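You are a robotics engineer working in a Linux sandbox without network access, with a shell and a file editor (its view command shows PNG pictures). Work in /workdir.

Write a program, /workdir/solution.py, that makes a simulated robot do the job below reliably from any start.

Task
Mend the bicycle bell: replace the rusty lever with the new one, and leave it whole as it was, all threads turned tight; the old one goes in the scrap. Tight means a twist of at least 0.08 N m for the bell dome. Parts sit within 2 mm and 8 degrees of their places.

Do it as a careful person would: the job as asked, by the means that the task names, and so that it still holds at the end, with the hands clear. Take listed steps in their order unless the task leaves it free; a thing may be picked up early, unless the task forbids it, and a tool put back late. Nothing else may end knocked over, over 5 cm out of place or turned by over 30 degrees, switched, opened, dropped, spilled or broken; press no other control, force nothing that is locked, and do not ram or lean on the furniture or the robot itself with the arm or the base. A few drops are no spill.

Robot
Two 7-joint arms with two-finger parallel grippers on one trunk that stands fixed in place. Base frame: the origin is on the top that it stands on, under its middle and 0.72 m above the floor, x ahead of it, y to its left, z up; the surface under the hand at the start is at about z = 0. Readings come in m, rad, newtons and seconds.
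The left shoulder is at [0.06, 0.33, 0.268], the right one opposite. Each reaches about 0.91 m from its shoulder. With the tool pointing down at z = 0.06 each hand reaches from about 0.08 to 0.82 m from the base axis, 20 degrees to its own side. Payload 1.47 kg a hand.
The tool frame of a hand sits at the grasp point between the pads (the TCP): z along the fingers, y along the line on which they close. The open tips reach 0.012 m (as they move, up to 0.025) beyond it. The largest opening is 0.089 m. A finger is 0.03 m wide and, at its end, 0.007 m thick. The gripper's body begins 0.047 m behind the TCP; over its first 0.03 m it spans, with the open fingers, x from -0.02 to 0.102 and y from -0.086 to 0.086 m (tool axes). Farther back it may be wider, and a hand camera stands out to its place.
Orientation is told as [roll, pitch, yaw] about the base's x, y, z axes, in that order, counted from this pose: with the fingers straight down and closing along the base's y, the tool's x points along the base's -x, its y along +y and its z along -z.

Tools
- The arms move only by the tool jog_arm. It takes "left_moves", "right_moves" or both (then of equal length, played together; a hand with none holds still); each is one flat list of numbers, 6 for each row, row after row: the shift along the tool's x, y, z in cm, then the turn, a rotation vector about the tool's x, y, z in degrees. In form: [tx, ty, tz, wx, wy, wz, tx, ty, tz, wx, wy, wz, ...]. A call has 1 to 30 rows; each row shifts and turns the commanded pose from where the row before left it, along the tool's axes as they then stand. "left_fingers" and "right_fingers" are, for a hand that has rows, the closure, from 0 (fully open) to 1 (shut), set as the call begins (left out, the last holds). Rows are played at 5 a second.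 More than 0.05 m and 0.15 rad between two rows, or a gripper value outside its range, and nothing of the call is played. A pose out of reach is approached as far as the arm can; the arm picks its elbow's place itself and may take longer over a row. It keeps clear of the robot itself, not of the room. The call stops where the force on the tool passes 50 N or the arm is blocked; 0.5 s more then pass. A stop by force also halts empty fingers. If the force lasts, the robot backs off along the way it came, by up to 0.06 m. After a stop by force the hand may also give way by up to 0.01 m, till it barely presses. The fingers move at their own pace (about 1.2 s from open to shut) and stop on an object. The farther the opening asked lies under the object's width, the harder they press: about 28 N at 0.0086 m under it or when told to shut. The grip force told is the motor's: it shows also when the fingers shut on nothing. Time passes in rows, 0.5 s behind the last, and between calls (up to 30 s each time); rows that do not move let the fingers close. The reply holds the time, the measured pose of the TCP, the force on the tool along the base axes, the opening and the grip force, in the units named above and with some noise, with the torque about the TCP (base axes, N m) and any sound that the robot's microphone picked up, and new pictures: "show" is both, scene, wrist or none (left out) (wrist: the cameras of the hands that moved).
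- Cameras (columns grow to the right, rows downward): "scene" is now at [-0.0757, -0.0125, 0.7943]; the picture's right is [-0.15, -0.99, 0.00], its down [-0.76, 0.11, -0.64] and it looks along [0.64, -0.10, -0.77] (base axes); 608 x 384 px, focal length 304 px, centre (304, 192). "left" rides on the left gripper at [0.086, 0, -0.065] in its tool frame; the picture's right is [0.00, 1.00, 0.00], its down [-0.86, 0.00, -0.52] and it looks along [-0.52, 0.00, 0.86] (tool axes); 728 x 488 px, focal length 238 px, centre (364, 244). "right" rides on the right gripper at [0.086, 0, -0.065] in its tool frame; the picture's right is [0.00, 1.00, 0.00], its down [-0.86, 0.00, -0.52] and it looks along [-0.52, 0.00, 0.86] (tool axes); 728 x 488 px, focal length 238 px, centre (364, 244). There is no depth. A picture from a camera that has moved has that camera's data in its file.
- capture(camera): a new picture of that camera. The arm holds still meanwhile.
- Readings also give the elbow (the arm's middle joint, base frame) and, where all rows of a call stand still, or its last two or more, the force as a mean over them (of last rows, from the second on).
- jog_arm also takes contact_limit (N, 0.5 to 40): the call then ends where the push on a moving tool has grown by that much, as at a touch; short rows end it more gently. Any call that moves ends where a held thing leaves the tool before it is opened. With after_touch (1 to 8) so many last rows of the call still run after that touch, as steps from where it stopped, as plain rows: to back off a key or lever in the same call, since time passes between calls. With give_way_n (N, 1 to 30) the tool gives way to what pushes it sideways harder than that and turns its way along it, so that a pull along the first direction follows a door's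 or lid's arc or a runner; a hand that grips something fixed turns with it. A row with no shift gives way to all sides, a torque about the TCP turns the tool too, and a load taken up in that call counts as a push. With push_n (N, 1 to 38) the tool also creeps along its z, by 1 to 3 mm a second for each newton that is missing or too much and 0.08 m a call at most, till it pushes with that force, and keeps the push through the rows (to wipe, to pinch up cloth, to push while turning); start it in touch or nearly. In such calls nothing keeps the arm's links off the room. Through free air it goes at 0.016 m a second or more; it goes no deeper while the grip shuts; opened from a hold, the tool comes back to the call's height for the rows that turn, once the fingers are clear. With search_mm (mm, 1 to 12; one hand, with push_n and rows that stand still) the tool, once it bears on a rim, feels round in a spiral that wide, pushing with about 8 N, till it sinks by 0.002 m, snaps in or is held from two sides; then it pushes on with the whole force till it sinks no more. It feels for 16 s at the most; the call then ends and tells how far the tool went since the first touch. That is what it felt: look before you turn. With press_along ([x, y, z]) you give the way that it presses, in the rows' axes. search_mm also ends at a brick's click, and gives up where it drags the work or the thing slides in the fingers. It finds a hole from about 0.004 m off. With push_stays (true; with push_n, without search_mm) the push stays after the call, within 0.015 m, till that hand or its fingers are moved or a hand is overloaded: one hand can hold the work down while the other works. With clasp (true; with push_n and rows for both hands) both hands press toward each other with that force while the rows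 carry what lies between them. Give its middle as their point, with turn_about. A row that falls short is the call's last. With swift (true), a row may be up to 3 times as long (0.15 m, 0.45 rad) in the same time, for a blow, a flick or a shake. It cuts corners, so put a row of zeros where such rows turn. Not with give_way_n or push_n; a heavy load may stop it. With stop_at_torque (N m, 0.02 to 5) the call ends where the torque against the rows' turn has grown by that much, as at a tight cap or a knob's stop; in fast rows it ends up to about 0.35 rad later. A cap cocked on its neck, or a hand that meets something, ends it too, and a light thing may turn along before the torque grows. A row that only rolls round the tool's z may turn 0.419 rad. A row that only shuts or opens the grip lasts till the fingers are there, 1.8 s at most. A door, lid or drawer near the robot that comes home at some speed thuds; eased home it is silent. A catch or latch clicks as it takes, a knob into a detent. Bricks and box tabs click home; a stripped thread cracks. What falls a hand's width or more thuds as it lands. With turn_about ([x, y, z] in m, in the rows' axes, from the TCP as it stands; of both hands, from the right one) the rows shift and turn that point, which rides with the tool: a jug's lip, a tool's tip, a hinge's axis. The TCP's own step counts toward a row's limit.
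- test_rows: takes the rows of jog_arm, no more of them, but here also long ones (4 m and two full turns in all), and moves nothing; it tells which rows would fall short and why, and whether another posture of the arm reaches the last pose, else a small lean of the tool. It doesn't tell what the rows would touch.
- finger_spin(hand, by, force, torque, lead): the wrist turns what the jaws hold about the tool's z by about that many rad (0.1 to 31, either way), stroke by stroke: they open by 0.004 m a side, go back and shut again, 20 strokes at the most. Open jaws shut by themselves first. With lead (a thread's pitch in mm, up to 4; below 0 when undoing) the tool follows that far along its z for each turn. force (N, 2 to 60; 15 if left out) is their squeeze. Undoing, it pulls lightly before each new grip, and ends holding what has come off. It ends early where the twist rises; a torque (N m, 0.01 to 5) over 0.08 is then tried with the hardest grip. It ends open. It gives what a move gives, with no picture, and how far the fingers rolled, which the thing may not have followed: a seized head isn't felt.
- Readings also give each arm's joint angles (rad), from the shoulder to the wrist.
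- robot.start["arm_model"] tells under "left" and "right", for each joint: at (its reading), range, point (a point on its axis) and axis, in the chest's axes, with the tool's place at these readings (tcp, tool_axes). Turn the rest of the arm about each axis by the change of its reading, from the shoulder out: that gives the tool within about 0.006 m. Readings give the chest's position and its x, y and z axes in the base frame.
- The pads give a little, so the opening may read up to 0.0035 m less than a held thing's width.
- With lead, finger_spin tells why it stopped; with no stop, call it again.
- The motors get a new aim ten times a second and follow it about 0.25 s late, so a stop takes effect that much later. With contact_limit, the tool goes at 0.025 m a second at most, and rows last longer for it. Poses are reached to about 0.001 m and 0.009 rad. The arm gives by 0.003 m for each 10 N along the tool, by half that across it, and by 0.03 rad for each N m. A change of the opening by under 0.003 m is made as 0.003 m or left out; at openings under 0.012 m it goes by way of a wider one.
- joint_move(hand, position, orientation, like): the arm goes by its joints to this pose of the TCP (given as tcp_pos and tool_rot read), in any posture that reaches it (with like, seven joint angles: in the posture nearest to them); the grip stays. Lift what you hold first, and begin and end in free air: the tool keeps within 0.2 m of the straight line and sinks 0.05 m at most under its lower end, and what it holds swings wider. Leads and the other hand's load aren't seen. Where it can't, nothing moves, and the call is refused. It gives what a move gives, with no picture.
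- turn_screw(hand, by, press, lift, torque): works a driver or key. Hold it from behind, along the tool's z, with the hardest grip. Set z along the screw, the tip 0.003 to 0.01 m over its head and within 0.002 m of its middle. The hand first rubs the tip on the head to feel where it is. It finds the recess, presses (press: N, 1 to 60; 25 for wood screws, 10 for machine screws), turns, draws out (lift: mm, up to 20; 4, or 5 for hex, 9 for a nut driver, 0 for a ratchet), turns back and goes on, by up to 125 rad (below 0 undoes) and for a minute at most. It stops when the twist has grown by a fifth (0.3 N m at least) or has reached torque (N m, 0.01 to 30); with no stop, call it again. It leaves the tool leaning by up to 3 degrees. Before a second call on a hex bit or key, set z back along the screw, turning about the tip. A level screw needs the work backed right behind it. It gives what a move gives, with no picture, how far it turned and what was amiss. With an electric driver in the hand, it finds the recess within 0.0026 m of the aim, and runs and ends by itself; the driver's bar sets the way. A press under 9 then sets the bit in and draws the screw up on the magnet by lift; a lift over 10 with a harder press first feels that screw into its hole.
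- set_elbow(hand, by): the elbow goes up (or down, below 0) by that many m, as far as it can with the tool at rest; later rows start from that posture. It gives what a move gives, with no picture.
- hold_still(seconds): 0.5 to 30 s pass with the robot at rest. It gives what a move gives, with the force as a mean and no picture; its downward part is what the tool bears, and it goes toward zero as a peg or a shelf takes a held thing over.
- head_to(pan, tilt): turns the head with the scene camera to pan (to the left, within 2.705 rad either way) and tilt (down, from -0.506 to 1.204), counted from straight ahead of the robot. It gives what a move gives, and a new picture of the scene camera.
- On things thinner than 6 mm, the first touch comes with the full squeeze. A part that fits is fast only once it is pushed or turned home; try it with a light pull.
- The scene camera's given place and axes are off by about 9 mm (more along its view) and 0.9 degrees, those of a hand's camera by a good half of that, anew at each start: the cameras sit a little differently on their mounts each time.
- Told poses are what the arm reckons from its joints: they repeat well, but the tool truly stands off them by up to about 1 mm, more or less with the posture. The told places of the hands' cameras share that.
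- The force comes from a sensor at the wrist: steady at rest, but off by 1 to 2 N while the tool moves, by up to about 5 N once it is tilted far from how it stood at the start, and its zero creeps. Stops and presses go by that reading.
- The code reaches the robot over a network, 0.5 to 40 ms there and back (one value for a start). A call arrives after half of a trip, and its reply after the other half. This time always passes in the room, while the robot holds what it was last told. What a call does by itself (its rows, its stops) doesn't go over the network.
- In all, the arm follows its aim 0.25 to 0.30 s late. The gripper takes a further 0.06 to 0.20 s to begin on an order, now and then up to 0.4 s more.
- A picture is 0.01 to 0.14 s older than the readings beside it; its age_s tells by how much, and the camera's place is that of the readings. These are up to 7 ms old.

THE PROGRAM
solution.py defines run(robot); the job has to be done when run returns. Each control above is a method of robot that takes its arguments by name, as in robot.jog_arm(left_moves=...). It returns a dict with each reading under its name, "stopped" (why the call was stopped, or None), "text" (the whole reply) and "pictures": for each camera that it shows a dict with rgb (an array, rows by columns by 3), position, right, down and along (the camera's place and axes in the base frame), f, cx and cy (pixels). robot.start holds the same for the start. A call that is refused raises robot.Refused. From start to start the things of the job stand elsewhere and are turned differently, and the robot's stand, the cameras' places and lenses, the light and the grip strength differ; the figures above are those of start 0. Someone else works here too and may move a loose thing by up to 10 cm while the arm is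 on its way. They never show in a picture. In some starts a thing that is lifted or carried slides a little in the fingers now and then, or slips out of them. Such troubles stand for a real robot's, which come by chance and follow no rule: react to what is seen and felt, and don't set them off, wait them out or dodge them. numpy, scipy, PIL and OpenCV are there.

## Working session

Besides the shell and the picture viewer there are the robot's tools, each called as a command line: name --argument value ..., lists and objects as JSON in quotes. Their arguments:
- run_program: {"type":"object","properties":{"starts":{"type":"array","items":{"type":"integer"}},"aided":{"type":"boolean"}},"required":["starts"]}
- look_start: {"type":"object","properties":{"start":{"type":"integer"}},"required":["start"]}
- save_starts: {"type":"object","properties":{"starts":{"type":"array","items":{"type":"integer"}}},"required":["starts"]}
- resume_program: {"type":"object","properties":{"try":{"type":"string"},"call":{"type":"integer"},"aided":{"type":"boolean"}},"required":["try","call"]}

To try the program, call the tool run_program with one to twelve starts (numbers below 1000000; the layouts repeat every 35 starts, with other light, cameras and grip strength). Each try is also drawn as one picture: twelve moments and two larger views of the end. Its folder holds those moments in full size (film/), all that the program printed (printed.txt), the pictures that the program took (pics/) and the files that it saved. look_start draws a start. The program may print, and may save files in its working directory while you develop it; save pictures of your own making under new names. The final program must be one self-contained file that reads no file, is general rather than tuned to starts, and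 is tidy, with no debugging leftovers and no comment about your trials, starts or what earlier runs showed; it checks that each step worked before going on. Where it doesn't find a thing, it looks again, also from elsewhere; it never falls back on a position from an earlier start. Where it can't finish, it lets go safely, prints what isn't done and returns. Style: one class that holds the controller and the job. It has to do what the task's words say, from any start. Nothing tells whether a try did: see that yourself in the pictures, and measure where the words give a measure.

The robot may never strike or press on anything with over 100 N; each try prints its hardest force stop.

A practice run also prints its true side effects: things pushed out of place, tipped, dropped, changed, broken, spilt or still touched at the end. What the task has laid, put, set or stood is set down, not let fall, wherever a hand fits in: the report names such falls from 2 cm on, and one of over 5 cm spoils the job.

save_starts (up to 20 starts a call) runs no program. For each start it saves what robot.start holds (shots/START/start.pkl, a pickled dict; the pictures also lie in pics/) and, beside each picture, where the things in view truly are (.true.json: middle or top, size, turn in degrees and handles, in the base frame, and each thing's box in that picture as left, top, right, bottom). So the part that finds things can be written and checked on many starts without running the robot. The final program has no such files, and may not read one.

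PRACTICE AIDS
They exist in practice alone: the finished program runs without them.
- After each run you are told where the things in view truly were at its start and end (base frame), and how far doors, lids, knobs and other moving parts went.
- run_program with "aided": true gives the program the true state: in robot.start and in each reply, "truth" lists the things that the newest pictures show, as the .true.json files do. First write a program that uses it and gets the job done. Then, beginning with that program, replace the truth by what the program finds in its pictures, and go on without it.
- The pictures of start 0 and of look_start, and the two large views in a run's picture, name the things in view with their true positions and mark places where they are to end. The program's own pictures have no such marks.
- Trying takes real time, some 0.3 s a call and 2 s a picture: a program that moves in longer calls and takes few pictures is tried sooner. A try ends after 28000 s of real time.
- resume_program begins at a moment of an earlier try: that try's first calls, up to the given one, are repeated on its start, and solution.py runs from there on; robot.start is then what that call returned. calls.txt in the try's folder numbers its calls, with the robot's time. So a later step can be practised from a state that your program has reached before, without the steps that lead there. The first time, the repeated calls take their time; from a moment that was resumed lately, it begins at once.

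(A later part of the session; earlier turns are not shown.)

```bash
cd /workdir && ls && wc -l src/*.py dev/debug.py && cat src/a_geometry.py
```

```text
build.sh
dev
pics
runs
shots
solution.py
src
start0
view
  171 src/a_geometry.py
  243 src/b_vision.py
  136 src/c_robot.py
  595 src/d_job.py
   81 dev/debug.py
 1226 total
"""Mends a bicycle bell: opens it, swaps the rusty lever for the new one and closes it tight again.

The things are known by their shapes and found by fitting these to the pictures. Poses are 4 x 4
matrices in the base frame; lengths are in m, but shapes and grips are written down in mm.
"""
from collections import namedtuple
from itertools import product
from types import SimpleNamespace

import cv2
import numpy as np
from scipy.spatial import ConvexHull
from scipy.spatial.transform import Rotation

MM = 0.001
DEG = np.pi / 180


# ---------------------------------------------------------------- poses

def pose(position=(0, 0, 0), rotation=None):
    matrix = np.eye(4)
    matrix[:3, 3] = position
    if rotation is not None:
        matrix[:3, :3] = rotation
    return matrix


def shift(x=0.0, y=0.0, z=0.0):
    return pose((x, y, z))


def turn(x=0.0, y=0.0, z=0.0):
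    return pose(rotation=Rotation.from_rotvec([x, y, z]).as_matrix())


def at(x=0.0, y=0.0, z=0.0, yaw=0.0):
    """An upright pose from mm and degrees."""
    return shift(x * MM, y * MM, z * MM) @ turn(z=yaw * DEG)


def nudge(numbers):
    """A pose from a shift and a rotation vector."""
    return shift(*numbers[:3]) @ turn(*numbers[3:6])


def inverse(matrix):
    return np.linalg.inv(matrix)


def apply(matrix, points):
    return np.asarray(points) @ matrix[:3, :3].T + matrix[:3, 3]


def difference(a, b):
    """The shift and the rotation vector, in the axes of pose a, that lead to pose b."""
    step = inverse(a) @ b
    return np.append(step[:3, 3], Rotation.from_matrix(step[:3, :3]).as_rotvec())


def distance(a, b):
    """How far two poses are apart, seen from above."""
    return np.linalg.norm(a[:2, 3] - b[:2, 3])


def yaw_of(matrix):
    return np.arctan2(matrix[1, 0], matrix[0, 0])


def wrap(angle, period=2 * np.pi):
    return (angle + period / 2) % period - period / 2


def line(start, end, step, angle=0.14):
    """Poses along the straight way between two poses, without the first."""
    way = difference(start, end)
    count = int(np.ceil(max(np.linalg.norm(way[:3]) / step, np.linalg.norm(way[3:]) / angle, 1e-6)))
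    return [start @ nudge(way * k / count) for k in range(1, count + 1)]


DOWN = turn(y=np.pi)


# ---------------------------------------------------------------- shapes

Solid = namedtuple("Solid", "colour corners planes")


def solid(colour, corners, place=np.eye(4)):
    """A convex piece of one colour."""
    corners = apply(place, np.array(corners, float) * MM)
    return Solid(colour, corners, np.unique(ConvexHull(corners).equations.round(7), axis=0))


def box(xs, ys, zs):
    return list(product(xs, ys, zs))


def lathe(profile, x=0.0, y=0.0):
    """Corners of a body of revolution about an upright axis, from (radius, height) pairs."""
    angles = np.linspace(0, 2 * np.pi, 36 if profile[0][0] > 8 else 20, endpoint=False)
    return [(x + r * np.cos(a), y + r * np.sin(a), z) for r, z in profile for a in angles]


def disc(radius, bottom, top, x=0.0, y=0.0):
    return lathe([(radius, bottom), (radius, top)], x, y)


def rod(radius, start, end, height):
    """Corners of a level cylinder along x."""
    return [(z, y, x + height) for x, y, z in disc(radius, start, end)]


def corners_of(solids):
    return np.concatenate([piece.corners for piece in solids])


def entry(piece, origin, rays):
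    """How far along each ray a solid begins; infinite where the ray misses it."""
    height = piece.planes[:, :3] @ origin + piece.planes[:, 3]
    slope = rays @ piece.planes[:, :3].T
    reach = -height / np.where(np.abs(slope) < 1e-12, 1e-12, slope)
    near = np.where(slope < 0, reach, 0).max(1)
    far = np.where(slope >= 0, reach, np.inf).min(1)
    return np.where(near < far, near, np.inf)


def gap(points, solids, place, far=0.1):
    """A lower bound of the distance between some points and a body, told up to far."""
    local, least = apply(inverse(place), points), far
    for piece in solids:
        near = ((local > piece.corners.min(0) - far) & (local < piece.corners.max(0) + far)).all(1)
        least = (local[near] @ piece.planes[:, :3].T + piece.planes[:, 3]).max(1).min(initial=least)
    return least


def lever(body, pad):
    """A lever about its pivot, with the thumb pad along x."""
    return [solid(pad, box((18.4, 35.4), (-3.3, 3.3), (0, 13.4))),
            solid(body, disc(5.1, 0, 5.8)),
            solid(body, box((0, 20), (-3.4, 3.4), (0, 2.4))),
            solid(body, box((0,), (-2.9, 2.9), (0, 2.4)) + box((21.6,), (-4.6, 4.6), (0, 2.4)), at(yaw=138))]


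DOME = lathe([(29, 0), (29, 10), (27.5, 13.9), (22, 20.5), (12, 24.8), (2, 25.3)])

# The first solid of each thing has the colour by which it is looked for.
SHAPES = {
    "stand": [solid("red", box((-67.8, 67.8), (-33.8, 33.8), (0, 5.8))),
              solid("red", box((-63.5, -48.7), (-16.6, 16.6), (3, 53.8))),
              solid("red", box((48.7, 63.5), (-16.6, 16.6), (3, 53.8))),
              solid("steel", rod(11.1, -81, 64, 38.7)),
              solid("black", rod(15, 64, 150, 38.7)),
              solid("steel", disc(28, 64.5, 66)),
              solid("steel", box((20, 39), (-10, 10), (64.5, 66)), at(yaw=-111.5))],
    "dome": [solid("gold", DOME)],
    "striker": [solid("gold", disc(5.6, 16.8, 18.4, 16.1)),
                solid("gold", disc(5.6, 16.8, 18.4, -16.1)),
                solid("black", box((-21.8, 21.8), (-5, 5), (13.7, 16.6))),
                solid("black", disc(5.6, 13.7, 17.4)),
                solid("black", disc(4.9, 0, 13.7))],
    "gear": [solid("cream", disc(10.8, 5.9, 8.4)), solid("cream", disc(4.45, 0, 11.85))],
    "rusty lever": lever("rust", "rust"),
    "new lever": lever("steel", "blue"),
    "tray": [solid("gold", box((-55, 55), (-50, 50), (0, 4))),
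             *(solid("gold", box((52 * s, 55 * s), (-50, 50), (0, 24))) for s in (-1, 1)),
             *(solid("gold", box((-55, 55), (47 * s, 50 * s), (0, 24))) for s in (-1, 1))],
    "leaflet": [solid("cream", box((-210, 210), (-97, 97), (0,)) + box((-210, 210), (55, 65), (265,)))],
}
SHAPES["bell"] = [solid("gold", DOME, at(z=71.3)), *SHAPES["stand"]]
POST = [solid("steel", disc(10, 66, 91))]
```

```bash
cd /workdir && cat src/b_vision.py src/c_robot.py
```

```text
# ---------------------------------------------------------------- pictures

COLOURS = {"table": (155, 190, 165), "red": (160, 45, 45), "gold": (180, 135, 25), "blue": (35, 85, 190),
           "rust": (140, 72, 45), "cream": (215, 212, 195), "steel": (150, 152, 160), "black": (35, 35, 38)}
PALETTE = list(COLOURS)
RGB = np.array(list(COLOURS.values()), float)


def colour_masks(rgb):
    """For each colour of the palette, the pixels that may show it."""
    smooth = cv2.GaussianBlur(rgb, (0, 0), 0.7)
    hue, saturation, value = cv2.split(cv2.cvtColor(smooth, cv2.COLOR_RGB2HSV))
    green = 1 - smooth[..., 0] / np.maximum(smooth[..., 1], 1)
    table = (hue > 70) & (hue < 185) & (saturation > 0.04) & (saturation < 0.45) & (value > 50)
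    table &= green > 0.45 * (np.median(green[table]) if table.any() else 0)
    vivid = (saturation > 0.4) & (value > 35)
    hue = (hue + 30) % 360 - 30
    return np.stack([table,
                     vivid & (hue < 11),
                     vivid & (hue > 28) & (hue < 62),
                     vivid & (hue > 205) & (hue < 250) & (value > 60),
                     vivid & (hue > 7) & (hue < 32),
                     ~table & ~vivid & (value > 110),
                     ~table & ~vivid,
                     ~table & (value < 100)])


def view_of(picture, mount=np.eye(4), covers=()):
    """A picture with its camera. The mount is the pose of the true camera in the told one."""
    rgb = np.asarray(picture["rgb"], np.float32)
    axes = np.array([picture["right"], picture["down"], picture["along"]], float).T
    told = pose(picture["position"], Rotation.from_matrix(axes).as_matrix())
    return SimpleNamespace(rgb=rgb, masks=colour_masks(rgb), told=told, camera=told @ mount, covers=list(covers),
                           focal=picture["f"], centre=np.array([picture["cx"], picture["cy"]]) - 0.5,
                           size=np.array(rgb.shape[1::-1]))


def project(view, points, camera=None):
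    local = apply(inverse(view.camera if camera is None else camera), points)
    return local[..., :2] / np.maximum(local[..., 2:], 1e-3) * view.focal + view.centre


def rays_of(view, pixels):
    flat = (np.asarray(pixels, float) - view.centre) / view.focal
    rays = np.concatenate([flat, np.ones_like(flat[..., :1])], -1) @ view.camera[:3, :3].T
    return rays / np.linalg.norm(rays, axis=-1, keepdims=True)


def on_level(view, pixel, height):
    """Where a pixel's ray meets a level; far off if it does not look down."""
    ray, origin = rays_of(view, pixel), view.camera[:3, 3]
    return origin + ray * (height - origin[2]) / min(ray[2], -1e-3)


def inside(view, pixels):
    return ((pixels >= 2) & (pixels < view.size - 3)).all(-1)


def shows(view, colour, points):
    """Whether the picture has the colour at each of the points."""
    pixels = project(view, points)
    column, row = np.moveaxis(np.clip(pixels.round(), 0, view.size - 1).astype(int), -1, 0)
    return inside(view, pixels) & view.masks[PALETTE.index(colour), row, column]


def paint(view, bodies, corner, size, step=1):
    """The colours that the bodies give a window of the picture; 0 where none of them is."""
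    canvas = np.zeros(tuple(size[::-1]), np.uint8)
    pieces = [(apply(place, piece.corners), piece.colour) for solids, place in bodies for piece in solids]
    for corners, colour in sorted(pieces, key=lambda piece: piece[0][:, 2].max()):
        pixels = np.clip((project(view, corners) - corner) / step, -4000, 4000)
        cv2.fillConvexPoly(canvas, cv2.convexHull((pixels * 8).astype(np.int32)), PALETTE.index(colour), shift=3)
    return canvas


def overlay(view, masks, solids, place):
    """Slides a body's likeness over the picture: how well it agrees at best, and by what shift in pixels.

    masks are the picture's colours, but the first tells where it shows what is known to be there.
    """
    pixels = project(view, apply(place, corners_of(solids)))
    extent = np.ptp(pixels, axis=0)
    step = int(np.ceil(extent.max() / 48))
    play = int(extent.max() / step / 2) + 2
    corner = np.floor(pixels.min(0)).astype(int) - 5 * step
    size = (extent / step).astype(int) + 11
    likeness = paint(view, [(solids, place)], corner, size, step)
    body = (likeness > 0).astype(np.uint8)
    ring = cv2.dilate(body, np.ones((7, 7))) - cv2.dilate(body, np.ones((3, 3)))
    columns, rows = (corner[k] + step * np.arange(-play, size[k] + play) for k in (0, 1))
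    window = masks[:, np.clip(rows, 0, view.size[1] - 1)[:, None], np.clip(columns, 0, view.size[0] - 1)]
    window &= inside(view, np.stack(np.meshgrid(columns, rows), -1))

    def count(index, template):
        return cv2.matchTemplate(window[index].astype(np.float32), template.astype(np.float32), cv2.TM_CCORR)

    within = sum(count(index, likeness == index) for index in np.unique(likeness)[1:]) / body.sum()
    scores = within * count(0, ring) / ring.sum()
    row, column = np.unravel_index(scores.argmax(), scores.shape)
    return scores[row, column], (np.array([column, row]) - play) * step


def sightings(view, solids, stances, others, near, radius):
    """Where a body may stand, by its colours: (score, pose) pairs, the best first.

    stances are the poses to try, apart from their place on the table; it is looked for within the
    radius about the point near.
    """
    known = paint(view, [*others, *view.covers], (0, 0), view.size)
    masks = view.masks.copy()
    masks[0] |= (known > 0) & np.take_along_axis(view.masks, known[None], 0)[0]
    key = PALETTE.index(solids[0].colour)
    taken = cv2.dilate((view.masks[key] & masks[0] & (known > 0)).astype(np.uint8), np.ones((3, 3)))
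    _, _, stats, middles = cv2.connectedComponentsWithStats((view.masks[key] & (taken == 0)).astype(np.uint8))
    centre = solids[0].corners.mean(0)
    sides = np.sort(np.ptp(solids[0].corners, axis=0))
    span = np.ptp(corners_of(solids), axis=0).max()
    blobs = []
    for area, middle in zip(stats[1:, cv2.CC_STAT_AREA], middles[1:]):
        point = on_level(view, middle, apply(stances[0], centre)[2])
        scale = view.focal / np.linalg.norm(point - view.camera[:3, 3])
        if (np.linalg.norm(point[:2] - near[:2]) < radius + span / 2
                and max(0.12 * sides[1] * sides[2] * scale ** 2, 4) < area < 3 * (span * scale) ** 2):
            blobs.append((-area / scale ** 2, *middle))
    found = []
    for _, *middle in sorted(blobs)[:6]:
        tries = []
        for stance in stances:
            spot = apply(stance, centre)
            score, offset = overlay(view, masks, solids, pose(on_level(view, middle, spot[2]) - spot) @ stance)
            tries.append((score, pose(on_level(view, middle + offset, spot[2]) - spot) @ stance))
        found += sorted(tries, key=lambda pair: -pair[0])[:1]
    return sorted(found, key=lambda pair: -pair[0])


def cast(view, pixels, bodies):
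    """The distance and the colour of the first solid that each pixel shows."""
    rays = rays_of(view, pixels)
    depth, colour = np.full(len(rays), np.inf), np.zeros(len(rays), int)
    for solids, place in bodies:
        origin, local = apply(inverse(place), view.camera[:3, 3]), rays @ place[:3, :3]
        for piece in solids:
            reach = entry(piece, origin, local)
            colour[reach < depth] = PALETTE.index(piece.colour)
            depth = np.minimum(depth, reach)
    return depth, colour


def outline(view, solids, place, others):
    """The visible colour edges of a body: points in its frame, their normals, and the colours on both sides."""
    points, normals, inner = [], [], []
    for piece in solids:
        pixels = project(view, apply(place, piece.corners))
        ring = cv2.convexHull(pixels.astype(np.float32), returnPoints=False)[:, 0]
        ring = np.append(ring, ring[0])
        sides = np.diff(pixels[ring], axis=0)
        run = np.append(0, np.cumsum(np.linalg.norm(sides, axis=1)))
        stops = np.arange(1, run[-1], max(2, run[-1] / 200))
        side = sides[np.searchsorted(run, stops, "right") - 1]
        points.append(np.stack([np.interp(stops, run, axis) for axis in piece.corners[ring].T], 1))
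        normals.append(side[:, ::-1] * [1, -1] / np.linalg.norm(side, axis=1, keepdims=True))
        inner.append(np.full(len(stops), PALETTE.index(piece.colour)))
    points, normals, inner = (np.concatenate(column) for column in (points, normals, inner))
    world = apply(place, points)
    pixels = project(view, world)
    bodies = [(solids, place), *others, *view.covers]
    outer = cast(view, pixels + 1.5 * normals, bodies)[1]
    keep = inside(view, pixels) & (outer != inner) & (cast(view, pixels - 1.5 * normals, bodies)[1] == inner)
    keep &= cast(view, pixels, bodies)[0] > np.linalg.norm(world - view.camera[:3, 3], axis=1) - 1.5 * MM
    for side in (-3, 3):
        keep &= np.isinf(cast(view, pixels + side * normals, view.covers)[0])
    return points[keep], normals[keep], inner[keep], outer[keep]


def edge_strength(view, spots, normals, change):
    """How much the picture changes across each spot in the way that the change of colour expects."""
    def sample(offset):
        grid = np.ascontiguousarray(spots + offset, np.float32)
        return cv2.remap(view.rgb, grid, None, cv2.INTER_LINEAR, borderMode=cv2.BORDER_REPLICATE)

    across, along = 0.75 * normals[:, None], 0.6 * normals[:, None, ::-1] * [1, -1]
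    step = sum(sample(side + across) - sample(side - across) for side in (along, -along)) / 2
    lighter = change.mean(1, keepdims=True)
    tint = change - lighter
    vivid = np.linalg.norm(tint, axis=1, keepdims=True)
    light = np.where(np.abs(lighter) > 70, step.mean(2) * np.sign(lighter), np.abs(step.mean(2)))
    return np.einsum("nkc,nc->nk", step, tint / np.maximum(vivid, 20)) + light * np.where(vivid > 60, 0.25, 0.8)


def match(view, solids, place, others, reach):
    """Pairs a body's edges with those of the picture: points, normals, pixels and weights."""
    points, normals, inner, outer = outline(view, solids, place, others)
    if not len(points):
        return points, normals, normals, np.zeros(0)
    pixels = project(view, apply(place, points))
    offsets = np.arange(-reach, reach + 0.1, 0.5)
    spots = pixels[:, None] + offsets[:, None] * normals[:, None]
    strength = edge_strength(view, spots, normals, RGB[outer] - RGB[inner])
    found = (strength * np.exp(-0.5 * (offsets / reach) ** 2)).argmax(1)
    best = np.clip(found, 1, len(offsets) - 2)
    before, peak, after = (strength[np.arange(len(best)), best + k] for k in (-1, 0, 1))
    fraction = np.clip((after - before) / np.maximum(2 * (2 * peak - before - after), 1e-3), -1, 1)
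    weight = np.clip((peak - 4) / 25, 0, 1) * (found == best)
    return points, normals, pixels + (offsets[best] + 0.5 * fraction)[:, None] * normals, weight


def fit(views, solids, place, spread, others=(), mount=None, reaches=(5, 3, 2, 2)):
    """Moves a body till its edges lie on those of the pictures.

    spread tells how far it may shift (mm) and turn (degrees) in its own axes. With a mount, that of
    the camera is fitted too. Returns the pose, the share of the outline that was found, and the mount.
    """
    spread = np.array([*spread, 4, 4, 4, 0.6, 0.6, 0.6]) * np.tile(np.repeat([MM, DEG], 3), 2)
    free = np.diag(spread)[(spread > 0) & (np.arange(12) < (6 if mount is None else 12))]
    numbers, share = np.zeros(len(free)), 0.0

    def poses(values):
        change = values @ free
        return place @ nudge(change[:6]), None if mount is None else mount @ nudge(change[6:])

    def misses(values, matches):
        body, seat = poses(values)
        return np.concatenate([
            ((project(view, apply(body, points), None if mount is None else view.told @ seat) - pixels) * normals).sum(1)
            for view, (points, normals, pixels, _) in zip(views, matches)])

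    for reach in reaches:
        matches = [match(view, solids, poses(numbers)[0], others, reach) for view in views]
        trust = np.concatenate([pairs[3] for pairs in matches])
        if len(trust) < 10:
            return place, 0.0, mount
        for _ in range(4):
            miss = misses(numbers, matches)
            slopes = np.stack([(misses(numbers + 0.01 * unit, matches) - miss) / 0.01 for unit in np.eye(len(free))], 1)
            weighted = slopes.T * trust / (1 + (miss / (0.3 * reach)) ** 2)
            numbers = numbers - np.linalg.solve(weighted @ slopes + np.eye(len(free)), weighted @ miss + numbers)
        share = np.mean((trust > 0.15) & (np.abs(misses(numbers, matches)) < 1.0))
        if mount is not None:
            for view in views:
                view.camera = view.told @ poses(numbers)[1]
    return poses(numbers)[0], share, poses(numbers)[1]


# ---------------------------------------------------------------- the table top

CELL = 0.01
CELLS = np.stack(np.meshgrid(np.arange(-0.2, 1.1, CELL), np.arange(-1, 1, CELL), indexing="ij"), -1)


def find_leaflet(views, bare, level):
    """The leaflet's pose, by its footprint in the bare table and its pale face; None if it is not seen."""
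    grid = np.stack(np.meshgrid(*[np.arange(-28, 29) * CELL] * 2, indexing="ij"), -1)
    face = np.array([(x, -0.097 + 0.57 * z, z) for x in np.linspace(-0.2, 0.2, 21) for z in np.linspace(0.01, 0.15, 8)])
    best, found = 0.25, None
    for yaw in np.arange(0, 360, 3) * DEG:
        x, y = np.moveaxis(grid @ turn(z=yaw)[:2, :2], -1, 0)
        front, depth = np.abs(x) < 0.21, np.abs(y + 0.047) < 0.05
        zones = (front & depth, front & (np.abs(y + 0.112) < 0.015), depth & (np.abs(np.abs(x) - 0.225) < 0.015))
        under, before, beside = (cv2.filter2D(bare.astype(np.float32), -1, zone / zone.sum()) for zone in zones)
        scores = (1 - under) ** 2 * before * (0.5 + beside) / 1.5
        place = shift(*CELLS[np.unravel_index(scores.argmax(), scores.shape)], level) @ turn(z=yaw)
        score = scores.max() * np.any([shows(view, "cream", apply(place, face)) for view in views], 0).mean()
        if score > best:
            best, found = score, place
    return found


# ---------------------------------------------------------------- the robot's shape

HANDS = ("left", "right")
WIDEST = 0.089
FINGER = 15 * MM
UPPER_ARM, FOREARM, WRIST_BACK, WRIST_SIDE = 0.298, 0.351, 0.247, 0.076
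MIX = np.array([np.prod(box((1 - a, a), (1 - b, b), (1 - c, c)), axis=1)
                for a, b, c in product(np.linspace(0, 1, 6), repeat=3)])


def tip_reach(opening):
    """How far the fingertips stand out beyond the TCP."""
    return np.interp(opening, [0, 0.008, 0.02, 0.04, 0.058, 0.07, WIDEST],
                     [24.6, 25.5, 25.7, 24.6, 21.9, 19.1, 12.6]) * MM


def finger_corners(opening, slack=0.0):
    """The eight corners, in mm and tool axes, of each finger and of its linkage."""
    half, tip, side = opening / 2 / MM - slack, tip_reach(opening) / MM + slack, FINGER / MM + slack
    finger = ((half, half + 7 + 2 * slack, tip), (half, half + 14 + 2 * slack, tip - 45))
    linkage = ((half, half + 22, tip - 45), (0, 55 + 0.7 * half, -70))
    return [[(x, sign * y, z) for x in (-side, side) for inner, outer, z in levels for y in (inner, outer)]
            for levels in (finger, linkage) for sign in (-1, 1)]


def hand_points(opening):
    """Points that fill the fingers, the gripper's body and its camera, in tool axes."""
    rest = [box((-40, 40), (-70, 70), (-70, -170)), box((20, 102), (-45, 45), (-47, -100))]
    return np.concatenate([MIX @ corners for corners in finger_corners(opening) + rest]) * MM


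def arm_points(shoulder, tool):
    """Points along an arm with its elbow up, from the shoulder to the gripper; None beyond its reach."""
    back = tool[:3, 3] - WRIST_BACK * tool[:3, 2]
    outward = (back - shoulder) * [1, 1, 0]
    outward -= (outward @ tool[:3, 2]) * tool[:3, 2]
    wrist = back - WRIST_SIDE * outward / np.linalg.norm(outward)
    length = np.linalg.norm(wrist - shoulder)
    if not 0.14 < length < 0.635:
        return None
    along = (wrist - shoulder) / length
    upward = np.array([0, 0, 1]) - along[2] * along
    share = (UPPER_ARM ** 2 + length ** 2 - FOREARM ** 2) / (2 * length)
    elbow = shoulder + share * along + np.sqrt(UPPER_ARM ** 2 - share ** 2) * upward / np.linalg.norm(upward)
    joints = [shoulder, elbow, wrist, back, (back + tool[:3, 3]) / 2]
    return np.concatenate([np.linspace(a, b, 8) for a, b in zip(joints, joints[1:])])


def to_polar(shoulder, tool):
    """A tool pose as radius, azimuth and height about a shoulder, twist, and lean about two level axes.

    The twist runs from 0 to a full turn, as the last joint does, which cannot pass 0.
    """
    x, y = tool[:2, 3] - shoulder[:2]
    azimuth = np.arctan2(y, x)
    local = turn(z=-azimuth) @ tool @ DOWN
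    axis = np.cross([0, 0, 1], local[:3, 2])
    lean = axis / np.sinc(np.arccos(np.clip(local[2, 2], -1, 1)) / np.pi)
    return np.array([np.hypot(x, y), azimuth, tool[2, 3], yaw_of(turn(*-lean) @ local) % (2 * np.pi), *lean[:2]])


def from_polar(shoulder, radius, azimuth, height, twist, *lean):
    return shift(*shoulder[:2], height) @ turn(z=azimuth) @ shift(radius) @ turn(*lean) @ turn(z=twist) @ DOWN


# ---------------------------------------------------------------- the parts of the bell

# seat: its pose in the stand; tips: where the fingertips take it; width: the opening that holds it;
# pin: how high over its seat it meets its pin; period: the turn after which it looks the same.
Part = namedtuple("Part", "seat tips width pin period")
Grip = namedtuple("Grip", "tool width opening")

LEVER = Part(at(yaw=-111.5) @ at(19.15, 0, 66), at(30, 0, 4.3), 7 * MM, 7.2 * MM, 360 * DEG)
PARTS = {"dome": Part(at(z=71.3, yaw=-111.5), at(z=2.8), 57 * MM, 6 * MM, 0),
         "striker": Part(at(z=66), at(-6, 0, 11.3, 180), 10.8 * MM, 24.9 * MM, 180 * DEG),
         "gear": Part(at(15.2, -3.07, 66, 168.6), at(-4, 0, 4), 19.6 * MM, 10.4 * MM, 0),
         "rusty lever": LEVER,
         "new lever": LEVER}
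DOME_TOP = 96.6 * MM
LIFT = 0.035
HOVER = 0.06
HIGH = 0.33
STROKE = 45 * DEG
TIGHT = 0.14


def grip_at(tips, width, yaw=0.0, pitch=0.0, roll=0.0, play=11 * MM):
    """A grip whose fingertips stay at their height however the tool leans. Angles are in degrees."""
    pitch, roll = pitch * DEG, roll * DEG
    rise = FINGER * abs(np.sin(pitch)) + ((width + play) / 2 + 7 * MM) * abs(np.sin(roll))
    aside = 0.6 * FINGER * np.sign(pitch) * (abs(pitch) > 10 * DEG)
    tool = tips @ turn(z=yaw * DEG) @ shift(z=rise) @ DOWN @ shift(aside) @ turn(x=roll) @ turn(y=pitch)
    return Grip(tool @ shift(z=-tip_reach(width)), width, width + play)


def fitting_grips(name):
    """The grips, in a part's axes, with which it goes in and out of the bell; the best first."""
    part = PARTS[name]
    return [grip_at(part.tips, part.width, yaw, pitch) for yaw in (0, 180) for pitch in (0, -6, 6)]


def other_grips(name):
    """Further grips that will do to fetch a part from an awkward place; the best first."""
    part = PARTS[name]
    if part is LEVER:
        ways = [(at(27, 0, 3), 7 * MM, yaw) for yaw in (0, 180)] + [(at(27, 0, 4), 17 * MM, yaw) for yaw in (90, 270)]
    else:
        ways = [(at(z=part.tips[2, 3] / MM), part.width, yaw) for yaw in range(0, 360, 180 if part.period else 30)]
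    leans = ((0, 0), (15, 0), (-15, 0), (30, 0), (-30, 0), (0, 12), (0, -12), (45, 0), (-45, 0))
    return [grip_at(tips, width, yaw, *lean) for lean in leans for tips, width, yaw in ways]
```

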